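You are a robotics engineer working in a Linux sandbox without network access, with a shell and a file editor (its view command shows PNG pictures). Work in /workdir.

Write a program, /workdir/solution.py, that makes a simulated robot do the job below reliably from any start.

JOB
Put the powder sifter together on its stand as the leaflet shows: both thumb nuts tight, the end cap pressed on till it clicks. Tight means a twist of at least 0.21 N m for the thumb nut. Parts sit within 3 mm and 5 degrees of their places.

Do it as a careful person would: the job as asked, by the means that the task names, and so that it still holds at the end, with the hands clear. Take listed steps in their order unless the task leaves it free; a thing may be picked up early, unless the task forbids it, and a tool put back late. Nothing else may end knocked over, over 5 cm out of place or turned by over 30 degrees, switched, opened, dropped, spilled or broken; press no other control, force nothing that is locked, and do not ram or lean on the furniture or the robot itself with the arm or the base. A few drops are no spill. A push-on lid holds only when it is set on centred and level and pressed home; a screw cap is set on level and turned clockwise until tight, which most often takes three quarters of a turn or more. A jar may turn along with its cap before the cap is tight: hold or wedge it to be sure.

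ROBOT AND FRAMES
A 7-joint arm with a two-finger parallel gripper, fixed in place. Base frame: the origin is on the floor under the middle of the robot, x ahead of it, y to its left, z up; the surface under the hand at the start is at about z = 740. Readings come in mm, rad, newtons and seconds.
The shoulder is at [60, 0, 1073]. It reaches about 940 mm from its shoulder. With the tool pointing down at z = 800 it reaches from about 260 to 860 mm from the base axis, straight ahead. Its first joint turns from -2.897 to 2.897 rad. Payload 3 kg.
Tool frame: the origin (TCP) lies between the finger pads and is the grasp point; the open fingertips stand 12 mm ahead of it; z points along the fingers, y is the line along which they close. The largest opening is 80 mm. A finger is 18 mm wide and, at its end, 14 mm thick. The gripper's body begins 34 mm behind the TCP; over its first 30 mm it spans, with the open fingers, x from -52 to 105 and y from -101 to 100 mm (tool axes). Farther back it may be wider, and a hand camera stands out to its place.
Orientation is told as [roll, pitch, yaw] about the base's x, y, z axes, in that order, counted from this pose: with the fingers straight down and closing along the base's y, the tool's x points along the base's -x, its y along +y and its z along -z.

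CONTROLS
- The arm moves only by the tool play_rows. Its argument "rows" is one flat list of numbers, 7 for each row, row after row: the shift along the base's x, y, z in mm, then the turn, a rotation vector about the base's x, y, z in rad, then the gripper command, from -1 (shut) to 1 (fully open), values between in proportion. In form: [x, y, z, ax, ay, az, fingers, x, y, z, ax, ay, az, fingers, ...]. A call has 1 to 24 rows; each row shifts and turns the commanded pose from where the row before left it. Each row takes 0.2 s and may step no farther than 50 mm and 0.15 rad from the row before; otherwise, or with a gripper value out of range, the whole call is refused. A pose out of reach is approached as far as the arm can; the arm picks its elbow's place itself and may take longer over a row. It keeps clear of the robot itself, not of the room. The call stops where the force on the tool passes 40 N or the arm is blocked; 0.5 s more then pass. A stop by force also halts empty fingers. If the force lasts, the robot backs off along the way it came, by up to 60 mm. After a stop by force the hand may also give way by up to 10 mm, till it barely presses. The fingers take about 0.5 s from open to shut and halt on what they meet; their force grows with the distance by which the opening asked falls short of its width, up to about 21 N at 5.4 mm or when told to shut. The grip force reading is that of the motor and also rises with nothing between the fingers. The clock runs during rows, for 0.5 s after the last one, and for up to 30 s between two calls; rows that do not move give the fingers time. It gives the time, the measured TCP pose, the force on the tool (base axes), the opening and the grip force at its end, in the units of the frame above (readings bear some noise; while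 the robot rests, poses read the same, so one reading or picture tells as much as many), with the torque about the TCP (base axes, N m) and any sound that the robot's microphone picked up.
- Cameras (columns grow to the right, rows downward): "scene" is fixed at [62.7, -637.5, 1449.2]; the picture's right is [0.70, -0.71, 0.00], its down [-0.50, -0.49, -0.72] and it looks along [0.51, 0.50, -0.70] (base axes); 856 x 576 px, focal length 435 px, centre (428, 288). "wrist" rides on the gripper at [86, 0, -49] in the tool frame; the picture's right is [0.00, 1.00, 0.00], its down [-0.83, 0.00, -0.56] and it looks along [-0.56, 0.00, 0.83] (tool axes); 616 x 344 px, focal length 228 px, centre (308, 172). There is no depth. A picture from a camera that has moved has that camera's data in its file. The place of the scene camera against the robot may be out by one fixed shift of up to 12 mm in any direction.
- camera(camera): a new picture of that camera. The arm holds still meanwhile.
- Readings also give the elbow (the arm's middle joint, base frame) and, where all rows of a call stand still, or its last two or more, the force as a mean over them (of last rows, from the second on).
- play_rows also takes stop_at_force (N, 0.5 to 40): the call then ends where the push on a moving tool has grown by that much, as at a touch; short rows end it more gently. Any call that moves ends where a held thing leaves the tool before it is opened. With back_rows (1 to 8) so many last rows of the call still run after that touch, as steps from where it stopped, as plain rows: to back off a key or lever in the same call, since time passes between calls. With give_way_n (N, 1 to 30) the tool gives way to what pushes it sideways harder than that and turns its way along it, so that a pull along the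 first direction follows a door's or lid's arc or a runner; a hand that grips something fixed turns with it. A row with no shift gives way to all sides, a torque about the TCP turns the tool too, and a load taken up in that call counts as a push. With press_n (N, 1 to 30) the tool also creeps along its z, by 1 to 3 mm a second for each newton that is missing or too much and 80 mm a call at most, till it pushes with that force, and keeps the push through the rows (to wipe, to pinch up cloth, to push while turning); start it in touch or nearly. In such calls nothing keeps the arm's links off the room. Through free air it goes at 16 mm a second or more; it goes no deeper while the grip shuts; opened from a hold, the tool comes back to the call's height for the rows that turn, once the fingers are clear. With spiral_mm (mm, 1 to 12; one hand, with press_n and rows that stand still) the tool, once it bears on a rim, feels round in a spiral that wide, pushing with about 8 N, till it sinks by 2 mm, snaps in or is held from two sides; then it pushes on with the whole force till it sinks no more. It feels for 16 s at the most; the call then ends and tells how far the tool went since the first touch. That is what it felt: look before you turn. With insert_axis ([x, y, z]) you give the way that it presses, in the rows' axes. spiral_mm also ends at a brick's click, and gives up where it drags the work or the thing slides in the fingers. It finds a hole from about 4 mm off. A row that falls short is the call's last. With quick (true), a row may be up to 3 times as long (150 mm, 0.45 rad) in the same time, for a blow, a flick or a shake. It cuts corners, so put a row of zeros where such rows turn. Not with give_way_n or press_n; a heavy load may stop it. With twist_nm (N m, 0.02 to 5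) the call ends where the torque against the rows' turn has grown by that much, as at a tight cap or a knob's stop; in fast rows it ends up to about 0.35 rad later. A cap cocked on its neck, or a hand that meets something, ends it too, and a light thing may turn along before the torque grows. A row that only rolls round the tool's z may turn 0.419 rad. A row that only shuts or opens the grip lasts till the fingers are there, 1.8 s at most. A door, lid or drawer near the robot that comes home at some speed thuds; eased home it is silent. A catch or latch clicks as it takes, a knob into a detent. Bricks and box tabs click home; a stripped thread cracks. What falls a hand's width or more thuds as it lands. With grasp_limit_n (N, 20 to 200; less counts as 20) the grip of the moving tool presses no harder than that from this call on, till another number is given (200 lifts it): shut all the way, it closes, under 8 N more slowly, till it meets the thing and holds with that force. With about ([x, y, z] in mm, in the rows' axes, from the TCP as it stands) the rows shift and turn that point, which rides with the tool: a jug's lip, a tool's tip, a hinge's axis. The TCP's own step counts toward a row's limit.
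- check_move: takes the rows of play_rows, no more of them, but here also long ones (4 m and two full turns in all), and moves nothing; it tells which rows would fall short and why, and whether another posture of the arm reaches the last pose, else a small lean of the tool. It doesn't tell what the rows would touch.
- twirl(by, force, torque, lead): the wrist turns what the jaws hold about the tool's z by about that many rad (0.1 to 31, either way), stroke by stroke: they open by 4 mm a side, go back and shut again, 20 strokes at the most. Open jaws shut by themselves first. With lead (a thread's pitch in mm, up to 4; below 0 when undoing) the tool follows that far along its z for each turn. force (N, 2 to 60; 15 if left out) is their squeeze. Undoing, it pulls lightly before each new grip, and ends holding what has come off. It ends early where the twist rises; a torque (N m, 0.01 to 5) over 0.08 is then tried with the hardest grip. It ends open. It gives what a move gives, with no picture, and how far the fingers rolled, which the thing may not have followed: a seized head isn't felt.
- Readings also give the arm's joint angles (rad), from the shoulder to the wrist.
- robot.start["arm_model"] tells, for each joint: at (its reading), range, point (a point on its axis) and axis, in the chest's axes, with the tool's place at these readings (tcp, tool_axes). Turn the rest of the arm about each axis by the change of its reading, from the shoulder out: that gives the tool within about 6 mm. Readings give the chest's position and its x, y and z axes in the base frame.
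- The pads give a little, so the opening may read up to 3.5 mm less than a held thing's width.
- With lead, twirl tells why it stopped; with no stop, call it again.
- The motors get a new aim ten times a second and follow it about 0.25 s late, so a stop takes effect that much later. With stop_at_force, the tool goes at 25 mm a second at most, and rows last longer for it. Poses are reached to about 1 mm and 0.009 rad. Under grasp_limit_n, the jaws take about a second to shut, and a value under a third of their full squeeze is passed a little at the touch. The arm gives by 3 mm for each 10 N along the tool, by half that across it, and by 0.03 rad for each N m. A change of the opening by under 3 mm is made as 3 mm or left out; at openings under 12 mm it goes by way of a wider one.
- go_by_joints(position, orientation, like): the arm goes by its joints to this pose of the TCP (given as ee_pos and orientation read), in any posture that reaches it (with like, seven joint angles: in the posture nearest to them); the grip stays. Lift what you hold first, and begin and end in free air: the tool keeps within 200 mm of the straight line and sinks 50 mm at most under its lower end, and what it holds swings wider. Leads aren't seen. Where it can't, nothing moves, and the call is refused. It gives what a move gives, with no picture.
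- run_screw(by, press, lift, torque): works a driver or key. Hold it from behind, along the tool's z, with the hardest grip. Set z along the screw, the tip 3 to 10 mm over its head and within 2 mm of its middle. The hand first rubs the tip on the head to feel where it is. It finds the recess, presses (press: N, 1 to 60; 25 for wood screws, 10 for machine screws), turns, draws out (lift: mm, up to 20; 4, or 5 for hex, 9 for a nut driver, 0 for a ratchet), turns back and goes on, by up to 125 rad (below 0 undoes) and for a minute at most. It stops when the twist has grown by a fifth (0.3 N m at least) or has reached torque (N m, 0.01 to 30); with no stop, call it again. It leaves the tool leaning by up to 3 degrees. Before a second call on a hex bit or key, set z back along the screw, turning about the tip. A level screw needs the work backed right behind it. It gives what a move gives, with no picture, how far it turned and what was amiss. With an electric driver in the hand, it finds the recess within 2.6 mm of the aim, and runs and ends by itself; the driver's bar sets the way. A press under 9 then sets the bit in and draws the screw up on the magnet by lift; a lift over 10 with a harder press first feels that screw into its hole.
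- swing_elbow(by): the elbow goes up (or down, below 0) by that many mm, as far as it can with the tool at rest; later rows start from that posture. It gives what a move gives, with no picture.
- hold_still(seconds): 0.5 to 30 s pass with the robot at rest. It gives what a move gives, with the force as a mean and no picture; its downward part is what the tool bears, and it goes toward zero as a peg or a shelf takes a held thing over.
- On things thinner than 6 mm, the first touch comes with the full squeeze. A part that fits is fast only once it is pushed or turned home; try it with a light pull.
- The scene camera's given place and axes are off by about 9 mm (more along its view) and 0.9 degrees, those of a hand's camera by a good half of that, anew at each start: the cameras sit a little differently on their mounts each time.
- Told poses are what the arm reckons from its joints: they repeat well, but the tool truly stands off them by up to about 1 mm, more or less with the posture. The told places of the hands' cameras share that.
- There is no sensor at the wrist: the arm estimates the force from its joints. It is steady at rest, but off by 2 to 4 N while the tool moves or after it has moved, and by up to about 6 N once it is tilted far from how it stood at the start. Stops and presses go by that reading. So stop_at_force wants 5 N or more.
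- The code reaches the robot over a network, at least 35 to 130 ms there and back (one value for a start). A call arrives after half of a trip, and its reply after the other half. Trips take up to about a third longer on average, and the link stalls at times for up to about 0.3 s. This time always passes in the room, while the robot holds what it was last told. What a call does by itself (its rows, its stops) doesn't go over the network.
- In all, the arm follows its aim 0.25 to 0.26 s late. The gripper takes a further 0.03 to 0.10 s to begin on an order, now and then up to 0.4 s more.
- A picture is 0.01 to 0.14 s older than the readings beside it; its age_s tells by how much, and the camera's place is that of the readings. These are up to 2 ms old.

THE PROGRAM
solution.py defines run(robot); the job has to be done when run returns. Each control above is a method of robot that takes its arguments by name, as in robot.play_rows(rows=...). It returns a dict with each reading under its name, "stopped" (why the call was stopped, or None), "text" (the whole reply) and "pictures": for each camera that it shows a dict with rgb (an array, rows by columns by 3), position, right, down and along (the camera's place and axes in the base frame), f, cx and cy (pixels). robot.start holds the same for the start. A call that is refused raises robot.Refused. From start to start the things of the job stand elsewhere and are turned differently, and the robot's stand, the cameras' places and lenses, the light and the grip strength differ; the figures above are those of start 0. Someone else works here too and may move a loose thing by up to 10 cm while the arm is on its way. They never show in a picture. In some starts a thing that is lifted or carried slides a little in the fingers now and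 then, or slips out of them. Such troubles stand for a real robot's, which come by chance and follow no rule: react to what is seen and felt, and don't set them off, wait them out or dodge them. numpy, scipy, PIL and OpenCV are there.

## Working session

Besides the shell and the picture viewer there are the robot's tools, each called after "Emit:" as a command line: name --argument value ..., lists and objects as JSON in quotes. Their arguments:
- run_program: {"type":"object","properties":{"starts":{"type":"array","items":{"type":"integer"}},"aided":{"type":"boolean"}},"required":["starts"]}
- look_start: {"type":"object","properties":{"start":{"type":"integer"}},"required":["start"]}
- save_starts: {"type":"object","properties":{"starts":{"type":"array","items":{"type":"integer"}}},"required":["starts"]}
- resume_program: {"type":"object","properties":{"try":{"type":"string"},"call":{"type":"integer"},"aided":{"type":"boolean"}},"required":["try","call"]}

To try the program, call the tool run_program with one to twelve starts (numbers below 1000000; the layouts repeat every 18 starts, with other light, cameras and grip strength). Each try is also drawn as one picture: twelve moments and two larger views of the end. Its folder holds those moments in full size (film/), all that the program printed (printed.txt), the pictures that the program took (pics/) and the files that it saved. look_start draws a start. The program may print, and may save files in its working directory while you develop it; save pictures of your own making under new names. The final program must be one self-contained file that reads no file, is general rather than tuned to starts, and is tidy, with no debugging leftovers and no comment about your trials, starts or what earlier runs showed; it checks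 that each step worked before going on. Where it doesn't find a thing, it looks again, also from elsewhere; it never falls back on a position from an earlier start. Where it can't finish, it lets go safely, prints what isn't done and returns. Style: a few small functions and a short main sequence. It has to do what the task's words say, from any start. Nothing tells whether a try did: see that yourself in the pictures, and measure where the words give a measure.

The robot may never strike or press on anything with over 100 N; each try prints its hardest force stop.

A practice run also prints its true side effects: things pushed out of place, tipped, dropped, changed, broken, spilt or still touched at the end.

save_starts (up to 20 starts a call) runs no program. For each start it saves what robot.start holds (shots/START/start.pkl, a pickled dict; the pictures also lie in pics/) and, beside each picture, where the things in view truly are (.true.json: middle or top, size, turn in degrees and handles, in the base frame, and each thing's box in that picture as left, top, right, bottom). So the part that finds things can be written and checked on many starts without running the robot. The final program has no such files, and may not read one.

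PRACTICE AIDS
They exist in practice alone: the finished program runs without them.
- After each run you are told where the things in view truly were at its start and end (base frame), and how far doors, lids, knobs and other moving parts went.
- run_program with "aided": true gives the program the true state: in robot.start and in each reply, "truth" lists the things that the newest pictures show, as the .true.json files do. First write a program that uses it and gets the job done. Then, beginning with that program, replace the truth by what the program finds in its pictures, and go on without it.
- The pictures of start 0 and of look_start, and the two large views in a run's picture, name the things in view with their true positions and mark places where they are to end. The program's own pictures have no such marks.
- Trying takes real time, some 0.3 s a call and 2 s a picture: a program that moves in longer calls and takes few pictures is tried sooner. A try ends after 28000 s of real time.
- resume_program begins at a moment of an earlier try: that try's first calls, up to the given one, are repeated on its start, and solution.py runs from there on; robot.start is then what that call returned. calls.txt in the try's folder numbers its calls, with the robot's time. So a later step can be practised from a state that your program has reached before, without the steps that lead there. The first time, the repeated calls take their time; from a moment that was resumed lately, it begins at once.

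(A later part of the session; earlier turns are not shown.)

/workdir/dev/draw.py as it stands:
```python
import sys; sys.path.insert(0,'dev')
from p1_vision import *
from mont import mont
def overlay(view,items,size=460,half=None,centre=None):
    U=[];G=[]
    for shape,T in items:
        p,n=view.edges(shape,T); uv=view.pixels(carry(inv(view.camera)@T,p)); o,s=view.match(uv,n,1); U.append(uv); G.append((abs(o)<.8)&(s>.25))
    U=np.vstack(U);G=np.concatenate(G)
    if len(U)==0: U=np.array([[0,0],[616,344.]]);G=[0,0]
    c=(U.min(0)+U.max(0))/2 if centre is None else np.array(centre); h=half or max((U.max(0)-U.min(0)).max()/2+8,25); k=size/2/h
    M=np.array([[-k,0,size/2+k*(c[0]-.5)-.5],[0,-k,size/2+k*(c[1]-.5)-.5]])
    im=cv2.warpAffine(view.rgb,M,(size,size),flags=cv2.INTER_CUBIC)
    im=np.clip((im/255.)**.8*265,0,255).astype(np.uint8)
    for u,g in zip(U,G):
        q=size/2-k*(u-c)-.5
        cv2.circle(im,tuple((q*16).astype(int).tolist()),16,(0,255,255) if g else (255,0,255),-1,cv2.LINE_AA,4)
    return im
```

View /tmp/m.jpg

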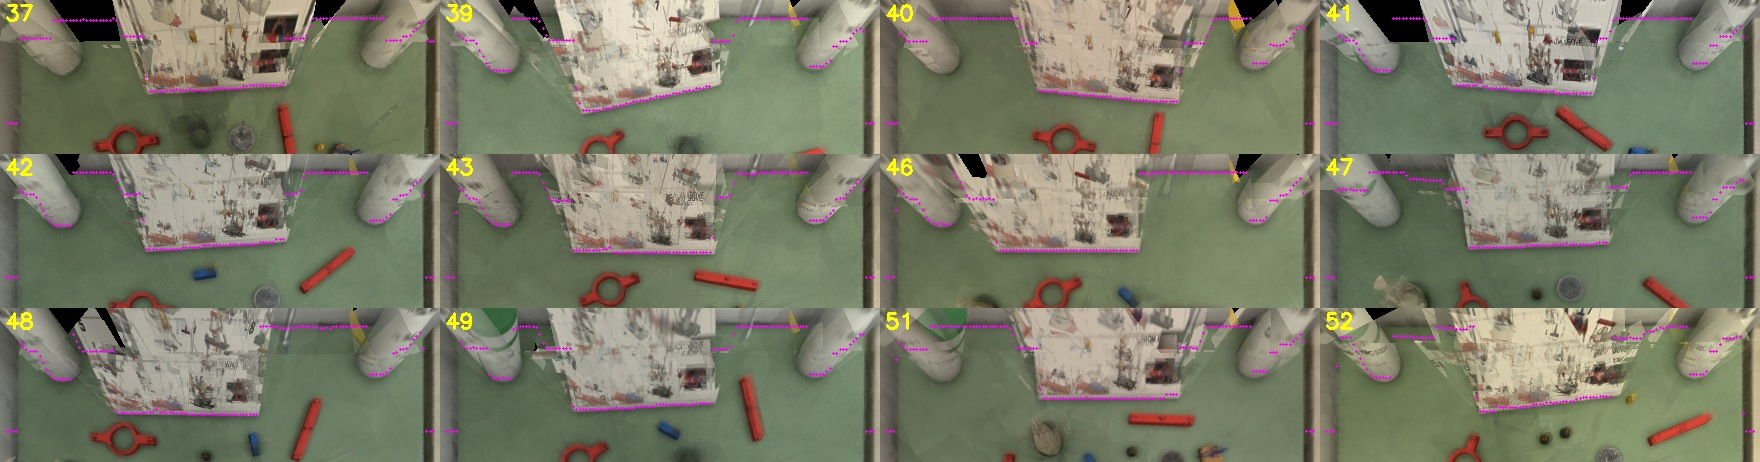

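```bash
cd /workdir && ls dev && wc -l dev/p*.py && cat dev/p5_job.py
```

```text
ba.py
base.py
build.sh
col.py
crop.py
dims.py
dims2.py
draw.py
geo.py
layouts.pkl
load.py
mont.py
p1_vision.py
p2_parts.py
p3_hand.py
p4_calib.py
p5_job.py
plan_test.py
rec.py
t_det.py
x_step.py
x_survey.py
x_twirl.py
  273 dev/p1_vision.py
  176 dev/p2_parts.py
  164 dev/p3_hand.py
   86 dev/p4_calib.py
  448 dev/p5_job.py
   31 dev/plan_test.py
 1178 total


# ---------------------------------------------------------------- the leaflet's steps

def step(part, seat, entries, holds, on=None, x=0.0, proud=0.0):
    """One part's way from the table to its seat.

    seat, x: its place on the stand; entries: the heights above the seat at which it has to enter something;
    holds: where it can be gripped, best first; on: the part that it is centred on;
    proud: how far it stays above its seat till it is turned or pressed home.
    """
    return SimpleNamespace(part=part, seat=level(x, 0, seat), entries=entries, holds=holds, on=on, proud=proud)


def hold(at, width, ways=2, around=0.0):
    """A place for the TCP, what the opening reads there, and in how many ways the hand can be turned on it."""
    return [(level(yaw=around) @ level(*at, 2 * np.pi * way / ways), width) for way in range(ways)]


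STEPS = [
    step(CUP, 12, (6,), [hold((0, 0, 50), 53.5, 1)]),
    step(CRADLE, 105, (87, 59.5), [hold((0, 41.8, 14), 10.5, around=a) for a in (0, 0.3, -0.3, 0.6, -0.6)]),
    step(HOPPER, 88, (13.5,), [hold((0, 42, 64), 3.5)], on=CRADLE),
    step(DISC, 120, (40,), [hold((0, 0, 30), 7.8, 1)]),
    step(PADDLE, 125, (33,), [hold((0, 0, 51.5), 9, 24)], on=DISC),
    step(BAR, 164.5, (32.5, 27.5, 24, 12), [hold((x, 0, 14), 23.8) for x in (0, 25, -25, 50, -50)]),
    step(NUT, 176.5, (15.5,), [hold((0, 0, 16), 28, 1)], x=-POST_X, proud=8),
    step(NUT, 176.5, (15.5,), [hold((0, 0, 16), 28, 1)], x=POST_X, proud=8),
    step(CRANK, 177, (20, 11.5), [hold((16, 0, 14), 21.8), hold((42, 0, 30), 15.5, 24)], on=BAR),
    step(CAP, 189, (8,), [hold((0, 0, 14), 17.5, 1)], on=PADDLE, proud=3),
]


def turns(period):
    """The turns about z by multiples of period; by small steps if that is 0."""
    return [level(yaw=yaw) for yaw in np.arange(0, 2 * np.pi - 0.01, period or np.pi / 12)]


def grips(job):
    """The ways to hold the part, plainest first: the hand's pose in the part's frame, the openings and a cost."""
    found = [SimpleNamespace(pose=turn @ raised(T, 8 * abs(lean)) @ pose(turn=(0, lean, 0)), width=width,
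                             opening=min(width + 20, 76), cost=8 * rank + 150 * abs(lean))
             for rank, ways in enumerate(job.holds) for T, width in ways for turn in turns(job.part.period)
             for lean in np.radians(span(28, 7))]
    return sorted(found, key=lambda grip: grip.cost)


# ---------------------------------------------------------------- what lies where

# Where the camera looks when it searches the table: x and y from the stand, and the turn from straight on.
OUTLOOKS = [(-290, 20, 0), (0, 20, 0), (290, 20, 0), (330, 90, 2.0), (0, 110, 2.9), (-330, 90, -1.2),
            (-250, -110, 1.2), (0, -120, 0.4), (250, -110, -1.0)]


def thing(part, T):
    return SimpleNamespace(part=part, pose=T)


def footprint(item):
    return carry(item.pose, np.vstack([points for colour, points in item.part.patches if colour != "table"]))[:, :2]


def far_side(views, stand):
    """Points on whatever bounds the bare table behind the stand: the leaning leaflet, the tubs, the wall."""
    xs, ys = span(640, 10), np.arange(190, 620, 5)
    spots = carry(stand, grid(xs, ys, [0]))
    bare = np.max([sample(v.colour("table"), v.pixels(carry(inv(v.camera), spots))) for v in views], axis=0)
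    _, labels, stats, _ = cv2.connectedComponentsWithStats((bare > 0.7).reshape(len(xs), -1).astype(np.uint8), connectivity=4)
    covered = (stats[labels, cv2.CC_STAT_AREA] < 200) | (labels == 0) | (ys > 500)
    feet = ys[cv2.morphologyEx(covered.astype(np.uint8), cv2.MORPH_OPEN, np.ones((5, 21))).argmax(1)]
    return carry(stand, [(x, y + 0.55 * z, z) for x, y in zip(xs, feet) for z in range(0, 280, 10)])


def points_of(things):
    return np.vstack([carry(t.pose, t.part.cloud) for t in things])


class Bench:
    """What is known of the stand, the parts on it, the things around it and the load in the hand."""

    def __init__(self, hand):
        self.hand, self.loose, self.built, self.idle, self.load = hand, [], [], [], None
        self.stand, views = calibrate(hand, find_stand(hand))
        self.backdrop = far_side(views + self.survey(), self.stand)

    def fixed(self):
        return [thing(STAND, self.stand), *self.built]

    def things(self, but=None):
        return [t for t in self.fixed() + self.idle + self.loose if t is not but]

    def surroundings(self, at, things):
        """The points that a hand coming straight down to that place has to keep clear of."""
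        table = disk(55, 110, self.stand[2, 3]) + (*at[:2], 0)
        points = np.vstack([self.backdrop, table] + [points_of(things) - drop * UP for drop in range(0, 200, 40)])
        return points[(norm(points[:, :2] - at[:2], axis=1) < 270) & (points[:, 2] > max(at[2] - 20, TABLE_Z - 5))]

    def vacant(self, new, but=None):
        """Whether no other known thing lies in that place."""
        return all(np.mean(norm(footprint(new)[:, None] - footprint(other), axis=2).min(1) < 12) < 0.25
                   for other in self.fixed() + self.loose if other is not but)

    def look(self):
        carried = [thing(self.load.part, self.hand.pose @ self.load.held)] if self.load else []
        return self.hand.look([(t.part.shape, t.pose) for t in self.fixed() + carried])

    def travel(self, goal):
        """To goal, over the top of everything."""
        start, points = self.hand.pose, points_of(self.things())
        a, b = start[:2, 3], goal[:2, 3]
        share = np.clip((points[:, :2] - a) @ (b - a) / max(norm(b - a) ** 2, 1), 0, 1)
        near = norm(points[:, :2] - a - np.outer(share, b - a), axis=1) < 160
        below = max(-self.load.held[2, 3] + 5, 15) if self.load else 15
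        height = max(points[near, 2].max(initial=TABLE_Z + 90) + 25 + below, goal[2, 3])
        way = [within_reach(raised(T, max(height - T[2, 3], 0))) for T in (start, goal)]
        stopped = self.hand.move(*way, goal, stride=40)
        if stopped:
            raise Trouble(f"the arm was stopped on its way ({stopped})")

    def survey(self):
        """Looks over the table, from as many sides as it takes to see all the parts that are not yet fitted."""
        wanted = [job.part for job in STEPS[len(self.built):]]
        views, found, out = [], [], yaw_of(self.stand) + np.pi / 2
        self.hand.fingers = 1.0
        for x, y, swing in OUTLOOKS:
            self.travel(within_reach(looking_at(carry(self.stand, (x, y, 0)), out + swing, 400, np.radians(72))))
            views.append(self.look())
            found += [(score, thing(part, T)) for part in {p.name: p for p in wanted}.values()
                      for score, T in search(views[-1], part, self.stand[:3, 3], 620) if score > 0.25]
            self.loose, sure = [], 0
            for score, new in sorted(found, key=lambda f: -f[0]):
                if sum(t.part is new.part for t in self.loose) < sum(p is new.part for p in wanted) and self.vacant(new):
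                    new.score = score
                    self.loose.append(new)
                    sure += score > 0.5
            if len(views) >= 3 and sure == len(wanted):
                break
        note("survey", len(views), *[f"{t.part.name.split()[-1]}{t.pose[:2, 3].round()}{t.score:.2f}" for t in self.loose])
        return views

    def spot(self, view, item):
        """Finds the item in the picture, where it was or where someone may have put it; tells whether it is there."""
        around = np.r_[item.pose[:2, 3], self.stand[2, 3]]
        found = [T for score, T in search(view, item.part, around, 130)
                 if score > 0.4 and self.vacant(thing(item.part, T), but=item)]
        if found:
            T = min(found, key=lambda T: norm(T[:2, 3] - around[:2]))
            turned = wrap(yaw_of(T) - yaw_of(item.pose), item.part.period) if item.part.period else 0.0
            item.pose = level(*T[:3, 3], yaw_of(item.pose) + turned)
        return bool(found)


# ---------------------------------------------------------------- picking up

def easiest(poses, width, points):
    """The least awkward of these hand poses, with its cost."""
    return min(((T, awkwardness(T, width, points)) for T in poses), key=lambda option: option[1])


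def choose_grip(bench, job, item, things, seat=None):
    """The grip that is least awkward among those things, and at the seat if one is given; and its cost."""
    here = bench.surroundings(item.pose[:3, 3], things)
    there = None if seat is None else bench.surroundings(seat[:3, 3], things)
    best, lowest = None, np.inf
    for grip in grips(job):
        if grip.cost >= lowest:
            break
        cost = grip.cost + awkwardness(item.pose @ grip.pose, grip.opening, here)
        if cost < lowest and seat is not None:
            cost += easiest([seat @ turn @ grip.pose for turn in turns(job.part.period)], grip.width + 10, there)[1]
        if cost < lowest:
            best, lowest = grip, cost
    return best, lowest


def approach(bench, job, item, seat):
    """Brings the open fingers just over the item and returns the grip to take."""
    hand, part = bench.hand, job.part
    for _ in range(4):
        planned = item.pose
        grip, cost = choose_grip(bench, job, item, bench.things(but=item), seat)
        if cost > 500:
            raise Trouble(f"the hand cannot get at the {part.name}")
        note("  grip", cost, grip.pose[:3, 3], "gaps", gaps(item.pose @ grip.pose, grip.opening, bench.surroundings(item.pose[:3, 3], bench.things(but=item))), "twist", twist_of(item.pose @ grip.pose), "lean", np.degrees(lean_of(grip.pose)), "stretch", stretch_of(item.pose @ grip.pose))
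        hand.fingers = grip.opening / 40 - 1
        over = part.height - grip.pose[2, 3] + 12 + 10 * lean_of(grip.pose)
        bench.travel(within_reach(raised(planned @ grip.pose, over + 75)))
        far = bench.look()
        if not bench.spot(far, item):
            break
        if norm(carry(item.pose, part.cloud) - carry(planned, part.cloud), axis=1).max() > 8:
            note("  MOVED", item.pose[:3, 3] - planned[:3, 3])
            continue
        hand.move(within_reach(raised(item.pose @ grip.pose, over + 10)), stride=25)
        near = bench.look()
        T = fit_level([far, near], part, item.pose, reach=3, rise=0.7)[0]
        share = fit_level([near], part, T, reach=2)[1]
        note("  approach", T[:3, 3] - planned[:3, 3], T[:3, 3], share)
        if share > 0.4:
            item.pose = T
            return grip
    raise Trouble(f"the {part.name} is not where it was seen")


def check_load(bench):
    """Takes a picture and finds how the load lies in the fingers now; returns the picture."""
    hand, load = bench.hand, bench.load
    if hand.width < load.width - 2:
        note("  EMPTY", hand.width, hand.pose[:3, 3], hand.reply["stopped"])
        bench.look()
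        bench.load = None
        raise Trouble(f"the {load.part.name} is not in the fingers")
    view = bench.look()

    def fit(held, spread):
        x, share, _ = refine(lambda x: [(view, load.part.shape, view.hand @ pose(x[:3], x[3:]) @ held)], np.zeros(6), spread)
        return pose(x[:3], x[3:]) @ held, share

    steady, share = fit(load.held, (0.7, 0.4, 0.15, 0.002, 0.002, 0.01))
    slides = [pose((x, 0, z), (0, pitch, 0)) @ load.held for x, z, pitch in grid(span(9, 1), span(9, 1), span(0.3, 0.03))]
    slid = slides[likeness([view], load.part.shape, view.hand @ np.array(slides), 1.5).argmax()]
    slid, better = fit(slid, (2, 0.4, 2, 0.005, 0.05, 0.02))
    note("  held", *[v for T in (steady, slid) for v in ((T @ inv(load.held))[:3, 3], np.degrees(turn_of(T @ inv(load.held))))], share, better, hand.width, "SLID" if better > share + 0.1 else "")
    load.held = slid if better > share + 0.1 else steady
    return view


def pick(bench, job, item, seat=None):
    """Takes the item off the table, in a grip that suits the seat."""
    hand, part = bench.hand, job.part
    grip = approach(bench, job, item, seat)
    goal = item.pose @ grip.pose
    hand.settle(raised(goal, hand.pose[2, 3] - goal[2, 3]), tries=3)
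    if hand.slide([(goal[2, 3] - hand.pose[2, 3]) / 8] * 8, stop_at_force=10):
        raise Trouble(f"the fingers met something over the {part.name}")
    hand.open(0)
    held = pose((0, (inv(goal) @ hand.pose)[1, 3], 0)) @ inv(hand.pose) @ item.pose
    bench.load = SimpleNamespace(part=part, width=grip.width, held=held, home=item.pose)
    bench.loose = [t for t in bench.loose if t is not item]
    if part is PADDLE and not bench.idle:
        bench.idle.append(thing(BLOCK, item.pose))
    check_load(bench)
    hand.slide([5, 10, 10, 10])
    check_load(bench)


# ---------------------------------------------------------------- seating

# Offsets that are tried in turn when a part does not go in.
NUDGES = [(0, 0), (0, 0), (1, 0), (-1, 0), (0, 1), (0, -1), (1.4, 1.4), (-1.4, -1.4), (1.4, -1.4), (-1.4, 1.4)]


def sight_seat(bench, job, view):
    """The part's seat as this picture shows it, and the shift by which the picture is off."""
    def shifted(x):
        return bench.stand @ level(*x) @ inv(bench.stand)

    x, share, _ = refine(lambda x: [(view, t.part.shape, shifted(x) @ t.pose) for t in bench.fixed()],
                         np.zeros(4), (1, 1, 0.3, 0.003))
    drift = shifted(x)
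    seat = drift @ bench.stand @ job.seat
    note("  drift", x[:3], np.degrees(x[3]), share)
    for base in (t for t in bench.built if t.part is job.on):
        x, share, _ = refine(lambda x: [(view, base.part.shape, level(*x) @ drift @ base.pose)], np.zeros(2), (0.5, 0.5))
        seat[:2, 3] = (level(*x) @ drift @ base.pose)[:2, 3]
        note("  base", x, share, (inv(bench.stand) @ seat)[:2, 3])
    return seat, drift


def lower(hand, height, entries):
    """Lets the hand down by a little more than height, slowly past the entries, till it meets something."""
    steps = []
    while height > -3:
        steps.append(-1.0 if any(-2.5 < height - entry < 3 for entry in entries) else -2.5)
        height += steps[-1]
    return hand.slide(steps, stop_at_force=6)


def insert(bench, job):
    """Carries the load to its seat and lets it down there; returns the seat."""
    hand, load = bench.hand, bench.load
    seat = bench.stand @ job.seat
    points = bench.surroundings(seat[:3, 3], bench.things())
    goal, cost = easiest([seat @ turn @ inv(load.held) for turn in turns(job.part.period)], load.width + 10, points)
    note("  seating", cost, gaps(goal, load.width + 10, points), twist_of(goal))
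    if cost > 500:
        raise Trouble(f"the {job.part.name} cannot be seated in this grip")
    turn, height = inv(seat) @ goal @ load.held, job.entries[0]
    bench.travel(raised(goal, height + 12))
    for nudge in NUDGES:
        seat = sight_seat(bench, job, check_load(bench))[0]
        hand.settle(seat @ pose((*nudge, height + 4)) @ turn @ inv(load.held))
        off = inv(seat) @ hand.pose @ load.held
        stopped = lower(hand, off[2, 3], (*job.entries, job.proud))
        note("  lowered", off[:3, 3], (inv(seat) @ hand.pose @ load.held)[:3, 3], hand.force, (stopped or "no stop")[:50])
        check_load(bench)
        off = inv(seat) @ hand.pose @ load.held
        if off[2, 3] < job.proud + 2.5 and norm(off[:2, 3]) < 2.5 and lean_of(off) < 0.06:
            return seat @ turn
        note("  BLOCKED", off[:3, 3], np.degrees(lean_of(off)))
        height = min(off[2, 3] + job.part.radius * lean_of(off), job.entries[0] + 3)
        hand.slide([2, 3, 3])
    raise Trouble(f"the {job.part.name} does not go into its place")


def release(bench):
    bench.hand.open(bench.load.width + 10)
    bench.load = None


def confirm(bench, job, seat):
    """Draws the hand back and checks in a picture that the part sits in its place."""
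    bench.hand.slide([5, 10, 15])
    view = bench.look()
    drift = sight_seat(bench, job, view)[1]
    T, share = fit_level([view], job.part, seat, reach=3, rise=0.7)
    off = inv(drift @ bench.stand @ job.seat) @ T
    note("  rests", off[:3, 3], np.degrees(wrap(yaw_of(off), job.part.period or 1e-9)), share)
    bench.built.append(thing(job.part, inv(drift) @ T))


def upright_over(bench, seat, height):
    """Sets the hand upright on the seat's axis, the TCP that far above the seat."""
    hand = bench.hand
    hand.settle(level(*seat[:2, 3], seat[2, 3] + height, yaw_of(hand.pose)))


def tighten(bench, job, seat):
    """Runs the nut down its stud and turns it till the hardest grip slips."""
    hand = bench.hand
    hand.open(42)
    upright_over(bench, seat, job.proud + job.part.height)
    for by in (31, 11, 6, 6):
        reply = hand.call("twirl", by=by, torque=0.21, lead=1.25)
        note("  twirl", reply["fingers rolled"], reply["strokes"], reply["stopped"], hand.pose[:3, 3] - seat[:3, 3], reply["orientation"])
        if reply["stopped"]:
            break
    hand.settle(level(*seat[:2, 3], seat[2, 3] + job.part.height, bearing(seat[:3, 3]) + 1.2))
    hand.open(0)
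    twists, widths = [hand.reply["wrist_torque"][2]], []
    for _ in range(12):
        hand.play([np.r_[0, 0, 0, 0, 0, -0.07]])
        twists.append(hand.reply["wrist_torque"][2])
        widths.append(hand.width)
    note("  twists", twists, widths, hand.reply["grip_force"])
    hand.open(42)


def press(bench, job, seat):
    """Presses the cap home with the shut fingertips."""
    hand = bench.hand
    hand.slide([5, 10, 10])
    bench.look()
    hand.fingers = -1.0
    upright_over(bench, seat, job.proud + job.part.height + 12 + 6)
    note("  touch", hand.slide([-1.5] * 10, stop_at_force=6), hand.pose[:3, 3] - seat[:3, 3], hand.force)
    for force in (10, 15, 20, 25, 30):
        hand.slide([0] * 5, press_n=force)
        note("  press", force, hand.pose[:3, 3] - seat[:3, 3], hand.force, {k: v for k, v in hand.reply.items() if "sound" in k or "heard" in k})
        if "click" in hand.reply["text"]:
            note(hand.reply["text"])
            break
    hand.slide([3, 5])
    hand.open(60)


def set_down(bench, places):
    """Stands the load on the table at the handiest of these poses."""
    hand, load = bench.hand, bench.load
    points = bench.surroundings(places[0][:3, 3], bench.things())
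    goal = easiest([T @ inv(load.held) for T in places], load.width + 10, points)[0]
    place = goal @ load.held
    bench.travel(raised(goal, 30))
    check_load(bench)
    hand.settle(raised(place @ inv(load.held), 20))
    lower(hand, 20, (16, 0))
    release(bench)
    hand.slide([5, 10, 20])
    bench.loose.append(thing(load.part, place))


def clear_spot(bench, part):
    """Poses for the part at the roomiest of some handy spots beside the stand."""
    spots = carry(bench.stand, grid(np.r_[-400:-199:25, 200:401:25], span(100, 25), [0]))
    spots = spots[np.abs(norm(spots - SHOULDER * (1, 1, 0) - TABLE_Z * UP, axis=1) - 550) < 130]
    room = norm(spots[:, None, :2] - points_of(bench.things())[::3, :2], axis=2).min(1)
    return [pose(spots[room.argmax()]) @ turn for turn in turns(0)]


def make_room(bench):
    """Moves parts to a clear spot while that is easy, if they would be hard to fit from where they lie."""
    later = [item for item in bench.loose if item.part is not PADDLE]
    for item in later:
        index = next(i for i, job in enumerate(STEPS) if job.part is item.part and i >= len(bench.built))
        job, earlier = STEPS[index], STEPS[len(bench.built):index]
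        now = bench.things(but=item)
        then = [t for t in now if not any(t.part is job.part for job in earlier)]
        then += [thing(job.part, bench.stand @ job.seat) for job in earlier] + bench.built
        cost = choose_grip(bench, job, item, then, bench.stand @ job.seat)[1]
        if cost > 170 and choose_grip(bench, job, item, now)[1] < min(cost - 80, 170 if earlier else 500):
            note("MAKE ROOM", job.part.name, cost)
            pick(bench, job, item)
            set_down(bench, clear_spot(bench, job.part))


def let_go(bench):
    """Puts the load back where it came from, and lifts the open hand clear."""
    hand, load = bench.hand, bench.load
    if load:
        hand.slide([5, 10, 20])
        set_down(bench, [load.home])
    else:
        hand.open(hand.width + 10)
        hand.slide([10, 20, 30])


def fit_part(bench, job):
    """One step of the leaflet, tried again after a fresh look round if something goes amiss."""
    for attempt in range(4):
        try:
            make_room(bench)
            item = next((t for t in bench.loose if t.part is job.part), None)
            if item is None:
                raise Trouble(f"the {job.part.name} is not to be seen")
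            pick(bench, job, item, bench.stand @ job.seat)
            seat = insert(bench, job)
            break
        except Trouble as trouble:
            note("TROUBLE", trouble)
            let_go(bench)
            if attempt == 3:
                raise
            bench.survey()
    release(bench)
    if job.part is NUT:
        tighten(bench, job, seat)
    if job.part is CAP:
        press(bench, job, seat)
    confirm(bench, job, seat)


def run(robot):
    bench = Bench(Hand(robot))
    for job in STEPS:
        note(job.part.name)
        fit_part(bench, job)
    bench.hand.slide([30, 30, 30])
    note("DONE")
```

```bash
cd /workdir && cat dev/p3_hand.py dev/rec.py dev/build.sh dev/load.py
```

```text
# ---------------------------------------------------------------- the hand
# The hand's frame sits at the TCP with z up the fingers, y along their closing line and the camera behind, at -x.

SHOULDER = np.array([60.0, 0.0, 1073.0])
CAMERA_AT = np.array([-86.0, 0.0, 49.0])
CAMERA_DIP = np.radians(56)


class Trouble(Exception):
    """Something did not work out."""


def bearing(at):
    return np.arctan2(at[1] - SHOULDER[1], at[0] - SHOULDER[0])


def twist_of(T):
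    """The hand's yaw, counted from straight out, within the turn that the last joint can make."""
    return wrap(yaw_of(T) - bearing(T[:3, 3]) - np.pi / 4) + np.pi / 4


def stretch_of(T):
    """Distance from the shoulder to the wrist; the arm is straight at 719."""
    out = T[:3, 3] + 207 * T[:3, 2] - SHOULDER
    along = out @ T[:3, 2]
    return np.hypot(along, np.sqrt(out @ out - along ** 2) - 88)


def reachable(T):
    return -1.92 < twist_of(T) < 3.48 and 225 < stretch_of(T) < 708


def within_reach(T):
    """The pose, drawn towards or away from the robot if it is too far or too near."""
    out = np.r_[np.cos(bearing(T[:3, 3])), np.sin(bearing(T[:3, 3])), 0]
    for _ in range(100):
        if 230 < stretch_of(T) < 705:
            break
        T = pose(out * 3 * np.sign(500 - stretch_of(T))) @ T
    return T


def raised(T, by):
    return pose(by * UP) @ T


def gaps(T, width, points):
    """How far the points stay from the fingertips, fingers, body, camera and neck of the hand, and from the wrist."""
    local = carry(inv(T), points)
    local[:, 1] = np.abs(local[:, 1])
    boxes = [((-10, width / 2, -12), (10, width / 2 + 15, 8)), ((-11, width / 2, 8), (11, width / 2 + 27, 34)),
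             ((-26, -1, 34), (26, 102, 100)), ((-108, -1, 34), (53, 21, 100)), ((-48, -1, 100), (48, 100, 260))]
    found = []
    for low, high in boxes:
        out = np.maximum(low - local, local - high)
        found.append((norm(np.maximum(out, 0), axis=1) + np.minimum(out.max(1), 0)).min(initial=99))
    up = T[:3, 2]
    left = np.cross(SHOULDER - T[:3, 3], up)
    left /= norm(left)
    back = np.cross(up, left)
    offset = points - T[:3, 3] - 207 * up - 88 * back
    for way, first, last in ((left, -10, 85), (0.84 * back + 0.54 * up, 0, 200)):
        offset -= np.outer(np.clip(offset @ way, first, last), way)
    return np.r_[found, norm(offset, axis=1).min(initial=149) - 50]


def awkwardness(T, width, points):
    """A cost for holding the hand at T: it grows near the points and near the ends of the arm's range."""
    if not reachable(T):
        return np.inf
    short = np.maximum((7, 10, 16, 16, 16, 20) - gaps(T, width, points), 0)
    return (short ** 2).sum() + 3 * (twist_of(T) - 0.5) ** 2 + max(stretch_of(T) - 690, 0)


def looking_at(target, yaw, distance, dip=CAMERA_DIP):
    """The hand pose from which the camera looks at target, dip below the horizon."""
    T = level(yaw=yaw) @ pose(turn=(0, dip - CAMERA_DIP, 0))
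    sight = np.array([np.cos(dip) * np.cos(yaw), np.cos(dip) * np.sin(yaw), -np.sin(dip)])
    return pose(target - distance * sight - T[:3, :3] @ CAMERA_AT) @ T


def finger_shape(width):
    shape = Shape()
    for side in (-1, 1):
        for thick, half, z0, z1 in ((16, 10.5, -13.5, 12), (30, 12, 8, 40)):
            y0, y1 = sorted((side * (width / 2 - 0.5), side * (width / 2 + thick)))
            shape.box((-half, y0, z0), (half, y1, z1), edges=False)
    return shape


class Hand:
    """Moves the gripper and takes pictures with its camera."""

    def __init__(self, robot):
        self.robot, self.reply = robot, robot.start
        self.fingers = 1.0
        self.mount = inv(self.pose) @ View(robot.start["pictures"]["wrist"]).camera

    @property
    def pose(self):
        return pose(self.reply["ee_pos"], Rotation.from_euler("xyz", self.reply["orientation"]).as_rotvec())

    @property
    def width(self):
        return self.reply["gripper_width"]

    @property
    def force(self):
        return np.array(self.reply["ft_force"])

    def call(self, name, **options):
        self.reply = getattr(self.robot, name)(**options)
        return self.reply

    def play(self, steps, **options):
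        """Plays rows of (shift, turn); returns why they were stopped, if they were."""
        for first in range(0, len(steps), 24):
            rows = [float(v) for step in steps[first:first + 24] for v in (*step, self.fingers)]
            if self.call("play_rows", rows=rows, **options)["stopped"]:
                return self.reply["stopped"]
        return None

    def steps(self, goals, stride):
        """Rows along straight lines through the goals that turn the wrist the way it can go."""
        def numbers(T):
            return np.r_[T[:3, 3], turn_of(level(yaw=-yaw_of(T)) @ T), twist_of(T)]

        way = [self.pose]
        for goal in goals:
            a, b = numbers(way[-1]), numbers(goal)
            swing = wrap(yaw_of(goal) - yaw_of(way[-1]) - (b[6] - a[6])) + b[6] - a[6]
            count = int(max(norm(b[:3] - a[:3]) / stride, (abs(swing) + norm(b[3:6] - a[3:6])) / 0.135)) + 1
            yaw = yaw_of(way[-1])
            for share in np.arange(1, count + 1) / count:
                c = a + share * (b - a)
                way.append(level(*c[:3], yaw + share * swing) @ pose(turn=c[3:6]))
        return [np.r_[b[:3, 3] - a[:3, 3], turn_of(b @ inv(a))] for a, b in zip(way, way[1:])]

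    def move(self, *goals, stride=45.0, **options):
        return self.play(self.steps(goals, stride), **options)

    def settle(self, goal, tries=5):
        """Moves to goal, and again while that may bring the hand closer."""
        for attempt in range(tries):
            self.move(goal, stride=20)
            if (norm((self.pose - goal)[:2, 3]) < 0.42 + 0.08 * attempt
                    and norm(turn_of(inv(goal) @ self.pose)) < 0.007 + 0.001 * attempt):
                break

    def slide(self, distances, **options):
        """Straight up (or down, below 0) in steps of these lengths."""
        return self.play([np.r_[0, 0, distance, 0, 0, 0] for distance in distances], **options)

    def open(self, width):
        self.fingers = float(np.clip(width / 40 - 1, -1, 1))
        self.slide([0, 0, 0])

    def look(self, screens=()):
        view = View(self.robot.camera(camera="wrist")["pictures"]["wrist"])
        view.hand, view.camera = self.pose, self.pose @ self.mount
        view.screens = [(finger_shape(self.width), view.hand), *screens]
        return view


# ---- dev recorder
import pickle as _pk, traceback as _tb, builtins as _b
REPLAY = None
_out = open('log.txt', 'w')
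def print(*a): _b.print(*a, file=_out, flush=True)
_recs = []
def note(*a):
    def f(v):
        if isinstance(v, (float, np.floating)): return f'{v:.2f}'
        if isinstance(v, (np.ndarray, list)): return '[' + ' '.join(f'{x:.1f}' if isinstance(v, np.ndarray) else f'{x:g}' for x in v) + ']'
        return str(v)
    print(f'{len(_recs[0].log) - 1:3d}' if _recs else '', *map(f, a))
class _Rec:
    def __init__(s, robot):
        s._r = robot; s.Refused = robot.Refused
        s.old = _pk.load(open('/workdir/runs/' + REPLAY[0] + '/rec.pkl', 'rb'))[:REPLAY[1] + 1] if REPLAY else []
        s.start = s.old[0][2] if REPLAY else robot.start; s.log = [('start', {}, s.start)]
    def __getattr__(s, name):
        def f(**kw):
            if len(s.log) < len(s.old):
                assert s.old[len(s.log)][0] == name, (len(s.log), name)
                r = s.old[len(s.log)][2]
            else: r = getattr(s._r, name)(**kw)
            s.log.append((name, kw, r)); return r
        return f
_run = run
def run(robot):
    rec = _Rec(robot); _recs.append(rec)
    try: _run(rec)
    except Exception: print(_tb.format_exc())
    finally: _pk.dump(rec.log, open('rec.pkl', 'wb'))
#!/bin/bash
cd /workdir; cat dev/p[0-9]_*.py "$@" > solution.py
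import sys,pickle,json,glob,time; sys.path.insert(0,'/workdir/dev')
exec(''.join(open(f).read() for f in sorted(glob.glob('/workdir/dev/p[0-9]_*.py'))))
from draw import overlay,mont
np.set_printoptions(linewidth=200,suppress=True)
def views(run):
    L=pickle.load(open(run+'/rec.pkl','rb')); V=[]; last=L[0][2]
    for i,(n,kw,r) in enumerate(L):
        if 'ee_pos' in r: last=r
        if n=='camera' and kw['camera']=='wrist':
            v=View(r['pictures']['wrist']); v.hand=pose(last['ee_pos'],Rotation.from_euler('xyz',last['orientation']).as_rotvec()); v.width=last['gripper_width']
            v.told=v.camera; v.screens=[(finger_shape(v.width),v.hand)]; v.call=i; v.truth=r.get('truth'); V.append(v)
    return L,V
KINDS={k.name:k for k in (CUP,CRADLE,HOPPER,DISC,PADDLE,BAR,NUT,CRANK,CAP)}
def note(*a):
    def f(v):
        if isinstance(v, (float, np.floating)): return f'{v:.2f}'
        if isinstance(v, (np.ndarray, list)): return '[' + ' '.join(f'{x:.1f}' if isinstance(v, np.ndarray) else f'{x:g}' for x in v) + ']'
        return str(v)
    print(*map(f,a))
```

```bash
cd /workdir && cat dev/p1_vision.py
```

```text
"""Assembles the powder sifter on its stand.

Every part has a small edge model. The models are fitted to the hand camera's pictures to calibrate
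that camera, to find a part on the table, to see how it sits in the fingers and to check its seat.
Lengths are in mm, angles in rad; a pose is a 4 x 4 matrix.
"""
from types import SimpleNamespace

import cv2
import numpy as np
from scipy.optimize import least_squares
from scipy.spatial.transform import Rotation

# ---------------------------------------------------------------- poses

UP = np.array([0.0, 0.0, 1.0])
inv = np.linalg.inv
norm = np.linalg.norm


def pose(at=(0, 0, 0), turn=(0, 0, 0)):
    T = np.eye(4)
    T[:3, :3] = Rotation.from_rotvec(np.array(turn, float)).as_matrix()
    T[:3, 3] = at
    return T


def level(x=0.0, y=0.0, z=0.0, yaw=0.0):
    return pose((x, y, z), (0, 0, yaw))


def carry(T, points):
    return np.asarray(points, float) @ T[:3, :3].T + T[:3, 3]


def turn_of(T):
    return Rotation.from_matrix(T[:3, :3]).as_rotvec()


def yaw_of(T):
    return np.arctan2(T[1, 0], T[0, 0])


def lean_of(T):
    return np.arccos(np.clip(T[2, 2], -1, 1))


def wrap(angle, period=2 * np.pi):
    return (angle + period / 2) % period - period / 2


# ---------------------------------------------------------------- edge models

class Shape:
    """The edges that can be seen on a thing, and the surfaces that may hide them."""

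    def __init__(self, spacing=2.0):
        self.spacing = spacing
        self.points, self.tangents = np.zeros((0, 3)), np.zeros((0, 3))
        self.cones, self.flanks, self.boxes = [], [], []

    def count(self, length):
        return max(2, int(round(length / self.spacing)))

    def add(self, points, tangents):
        self.points = np.vstack([self.points, points])
        self.tangents = np.vstack([self.tangents, np.broadcast_to(tangents, points.shape)])
        return self

    def segment(self, a, b):
        a, b = np.array(a, float), np.array(b, float)
        n = self.count(norm(b - a))
        return a + np.outer((np.arange(n) + 0.5) / n, b - a), np.tile((b - a) / norm(b - a), (n, 1))

    def line(self, *corners):
        for a, b in zip(corners, corners[1:]):
            self.add(*self.segment(a, b))
        return self

    def ring(self, r, z, x=0.0, arc=(0, 2 * np.pi)):
        n = max(12, self.count(r * (arc[1] - arc[0])))
        a = arc[0] + (arc[1] - arc[0]) * (np.arange(n) + 0.5) / n
        return self.add(np.c_[x + r * np.cos(a), r * np.sin(a), np.full(n, z)], np.c_[-np.sin(a), np.cos(a), 0 * a])

    def lathe(self, profile, rings=(), flanks=(), x=0.0):
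        """A turned solid; rings and flanks number the corners and the sides of its profile that show."""
        sides = [(x, *a, *b) for a, b in zip(profile, profile[1:])]
        self.cones += sides
        self.flanks += [sides[i] for i in flanks]
        for i in rings:
            self.ring(*profile[i], x)
        return self

    def box(self, low, high, edges=True):
        self.boxes.append((np.array(low, float), np.array(high, float)))
        (x0, y0, z0), (x1, y1, z1) = low, high
        corners = [(x0, y0), (x1, y0), (x1, y1), (x0, y1)] if edges else []
        for a, b in zip(corners, corners[1:] + corners[:1]):
            self.line((*b, z0), (*a, z0), (*a, z1), (*b, z1))
        return self

    def outline(self, eye):
        """Points and tangents of all edges as seen from eye, hidden ones included."""
        found = [(self.points, self.tangents)]
        for x, r0, z0, r1, z1 in self.flanks:
            cos = (r0 + (r1 - r0) / (z1 - z0) * (eye[2] - z0)) / max(np.hypot(eye[0] - x, eye[1]), 1e-6)
            for side in (-1, 1) if abs(cos) < 0.97 else ():
                a = np.arctan2(eye[1], eye[0] - x) + side * np.arccos(cos)
                ends = [(x + r * np.cos(a), r * np.sin(a), z) for r, z in ((r0 + 0.01, z0), (r1 + 0.01, z1))]
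                found.append(self.segment(*ends))
        return np.vstack([f[0] for f in found]), np.vstack([f[1] for f in found])

    def cloud(self):
        """Points on the edges and all round the flanks."""
        eyes = [(500 * np.cos(a), 500 * np.sin(a), 0) for a in np.arange(6) * np.pi / 6]
        points = np.vstack([self.outline(eye)[0] for eye in eyes])
        return points[np.unique(np.round(points / 4), axis=0, return_index=True)[1]]

    def hides(self, points, eye):
        """Which points this shape hides from eye."""
        d = eye - points
        d = d / norm(d, axis=1)[:, None] + 1e-9
        hidden = np.zeros(len(points), bool)
        for low, high in self.boxes:
            t0, t1 = (low + 0.05 - points) / d, (high - 0.05 - points) / d
            leave = np.maximum(t0, t1).min(1)
            hidden |= (np.minimum(t0, t1).max(1) < leave) & (leave > 0.3)
        for x, r0, z0, r1, z1 in self.cones:
            p = points - (x, 0, z0)
            if z0 == z1:
                t = -p[:, 2] / d[:, 2]
                r = norm(p[:, :2] + t[:, None] * d[:, :2], axis=1)
                hidden |= (t > 0.3) & (r > min(r0, r1)) & (r < max(r0, r1))
                continue
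            k = (r1 - r0) / (z1 - z0)
            r = r0 + k * p[:, 2]
            a = (d[:, :2] ** 2).sum(1) - (k * d[:, 2]) ** 2
            b = (p[:, :2] * d[:, :2]).sum(1) - r * k * d[:, 2]
            square = b * b - a * ((p[:, :2] ** 2).sum(1) - r * r)
            for sign in (-1, 1):
                t = (-b + sign * np.sqrt(np.abs(square))) / a
                along = (p[:, 2] + t * d[:, 2]) / (z1 - z0)
                hidden |= (square > 0) & (t > 0.3) & (along > 0) & (along < 1)
        return hidden


# ---------------------------------------------------------------- pictures and model fitting

# Colours as ranges of log(red / green), log(blue / green) and log(brightness), each less the table's own.
COLOURS = {
    "table": ((-0.05, -0.07, -0.8), (0.03, 0.06, 0.6)),
    "red": ((0.6, -0.2, -1.2), (1.8, 0.3, 0.5)),
    "blue": ((-0.6, 0.45, -1.2), (-0.1, 1.1, 0.5)),
    "yellow": ((0.28, -1.6, -0.3), (0.55, -0.6, 0.8)),
    "wood": ((0.32, -0.35, -0.6), (0.52, -0.08, 0.6)),
    "brass": ((0.24, -0.7, -0.8), (0.5, -0.15, 0.7)),
    "beige": ((0.18, -0.08, -1.2), (0.3, 0.07, 0.7)),
    "grey": ((0.1, 0.14, -1.8), (0.2, 0.28, 0.9)),
    "black": ((0.04, 0.12, -3.0), (0.22, 0.4, -0.15)),
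}


def sample(image, uv):
    """The image at the pixel places uv (..., 2), interpolated."""
    flat = (uv.reshape(-1, 2) - 0.5).astype(np.float32)
    grid = np.resize(flat, (len(flat) // 1000 + 1, 1000, 2)) if len(flat) else np.zeros((1, 1, 2), np.float32)
    values = cv2.remap(image, grid, None, cv2.INTER_LINEAR)
    return values.reshape(-1, *image.shape[2:])[:len(flat)].reshape(uv.shape[:-1] + image.shape[2:])


class View:
    """A picture, the camera's pose, and the things (shape, pose) that may stand in the way."""

    def __init__(self, picture):
        self.rgb = np.asarray(picture["rgb"])
        self.f, self.centre = picture["f"], np.array([picture["cx"], picture["cy"]])
        axes = Rotation.from_matrix(np.c_[picture["right"], picture["down"], picture["along"]])
        self.camera, self.screens = pose(picture["position"], axes.as_rotvec()), []
        gain = 125 / max(np.percentile(self.rgb, 60), 20)
        self.smooth = cv2.GaussianBlur(self.rgb.astype(np.float32) * np.float32(gain), (0, 0), 0.6)
        gx, gy = (cv2.Sobel(self.smooth, -1, *d, scale=1 / 8) for d in ((1, 0), (0, 1)))
        xx, yy, xy = (gx * gx).sum(2), (gy * gy).sum(2), (gx * gy).sum(2)
        self.grain = np.dstack([xx - yy, 2 * xy]) / (xx + yy + 40)[..., None]
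        logs = np.log(cv2.GaussianBlur(self.rgb.astype(np.float32), (0, 0), 0.6) + 6)
        tint = np.dstack([logs[..., 0] - logs[..., 1], logs[..., 2] - logs[..., 1], logs.mean(2)])
        green = (tint[..., 0] < -0.07) & (tint[..., 1] < -0.1) & (tint[..., 0] > -0.4)
        self.tint = tint - np.median(tint[green] if green.any() else tint.reshape(-1, 3), axis=0)

    def colour(self, name):
        """How well each pixel has that colour, from 0 to 1."""
        low, high = np.array(COLOURS[name], np.float32)
        off = np.maximum(np.maximum(low - self.tint, self.tint - high), 0) / np.array([0.04, 0.05, 0.15], np.float32)
        return np.exp(-0.5 * (off ** 2).sum(2))

    def pixels(self, points):
        """Pixel places of points given in the camera's own frame."""
        return self.centre + self.f * points[..., :2] / np.maximum(points[..., 2:], 1.0)

    def inside(self, uv, margin=3):
        return np.all((uv > margin) & (uv < np.array(self.rgb.shape[1::-1]) - margin), axis=-1)

    def clear(self, points, own=None):
        """Which points (base frame) are in the picture and not behind a screen other than their own shape."""
        seen = self.inside(self.pixels(carry(inv(self.camera), points)))
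        for shape, T in self.screens:
            if shape is not own:
                seen[seen] = ~shape.hides(carry(inv(T), points[seen]), carry(inv(T), self.camera[:3, 3]))
        return seen

    def edges(self, shape, T):
        """The edge points of a shape at pose T that should show, with their normals in the picture."""
        local = inv(self.camera) @ T
        eye = inv(local)[:3, 3]
        points, tangents = shape.outline(eye)
        along = self.pixels(carry(local, points + 0.1 * tangents)) - self.pixels(carry(local, points))
        length = norm(along, axis=1)
        keep = self.clear(carry(T, points), shape) & ~shape.hides(points, eye)
        keep &= length > 0.025 * self.f / norm(points - eye, axis=1)
        return points[keep], along[keep][:, ::-1] * (1, -1) / length[keep, None]

    def match(self, uv, normals, reach):
        """Offset (px) along each normal to the likeliest edge of the picture, and that edge's strength (0 to 1)."""
        steps = np.arange(-np.ceil(reach * 3) - 3, np.ceil(reach * 3) + 3.5) / 2
        line = uv[:, None] + steps[:, None] * normals[:, None]
        aside = (normals[:, ::-1] * (1, -1))[:, None]
        profile = sum(sample(self.smooth, line + k * aside) for k in (-1, 0, 1)) / 3
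        slope = norm(profile[:, 2:] - profile[:, :-2], axis=2)
        before, peak, after = slope[:, :-2], slope[:, 1:-1], slope[:, 2:]
        offset = steps[2:-2] + 0.25 * (before - after) / np.minimum(before - 2 * peak + after, -1e-6)
        strength = ((peak >= before) & (peak > after)) * peak ** 2 / (peak ** 2 + 50)
        best = np.arange(len(uv)), np.argmax(strength * np.exp(-0.5 * (steps[2:-2] / reach) ** 2), axis=1)
        return np.where(strength[best] > 0, offset[best], 9.0), strength[best]


def refine(scene, x, spread, reaches=(3, 2, 1.5, 1, 1, 1), prior=None):
    """Fits the numbers x, known to within spread, so that the edges of scene(x) fall on the pictures' edges.

    scene(x) lists (view, shape, pose). Returns x, the share of the edges that was found, and x's scatter.
    """
    x, spread = np.array(x, float), np.array(spread, float)
    prior = x.copy() if prior is None else prior
    for reach in reaches:
        items = scene(x)
        nudged = [scene(x + step) for step in np.diag(spread * 1e-3)]
        hessian, pull, found = np.eye(len(x)), (prior - x) / spread, [np.zeros(0)]
        for i, (view, shape, T) in enumerate(items):
            points, normals = view.edges(shape, T)
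            uv = view.pixels(carry(inv(view.camera) @ T, points))
            offset, strength = view.match(uv, normals, reach)
            moved = [view.pixels(carry(inv(view.camera) @ other[i][2], points)) - uv for other in nudged]
            slopes = (np.array(moved) * normals).sum(2) * 1e3
            weight = 2 * strength / (1 + (offset / (0.6 * reach)) ** 2) ** 2
            hessian += (slopes * weight) @ slopes.T
            pull += slopes @ (weight * offset)
            found.append((np.abs(offset) < 0.8) & (strength > 0.25))
        x += spread * np.linalg.solve(hessian, pull)
    found = np.concatenate(found)
    return x, found.sum() / max(len(found), 30), spread * np.sqrt(np.diag(inv(hessian)))


def likeness(views, shape, poses, blur):
    """How well the shape's edges run along the pictures' edges, for each of many like poses."""
    total, count = np.zeros(len(poses)), 0
    for view in views:
        points, normals = view.edges(shape, poses[len(poses) // 2])
        thin = slice(None, None, len(points) // 150 + 1)
        points, normals = points[thin], normals[thin]
        local = inv(view.camera) @ poses
        uv = view.pixels(points @ local[:, :3, :3].transpose(0, 2, 1) + local[:, None, :3, 3])
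        wanted = np.c_[normals[:, 0] ** 2 - normals[:, 1] ** 2, 2 * normals[:, 0] * normals[:, 1]]
        total += (sample(cv2.GaussianBlur(view.grain, (0, 0), blur), uv) * wanted).sum((1, 2))
        count += len(points)
    return total / max(count, 30)
```

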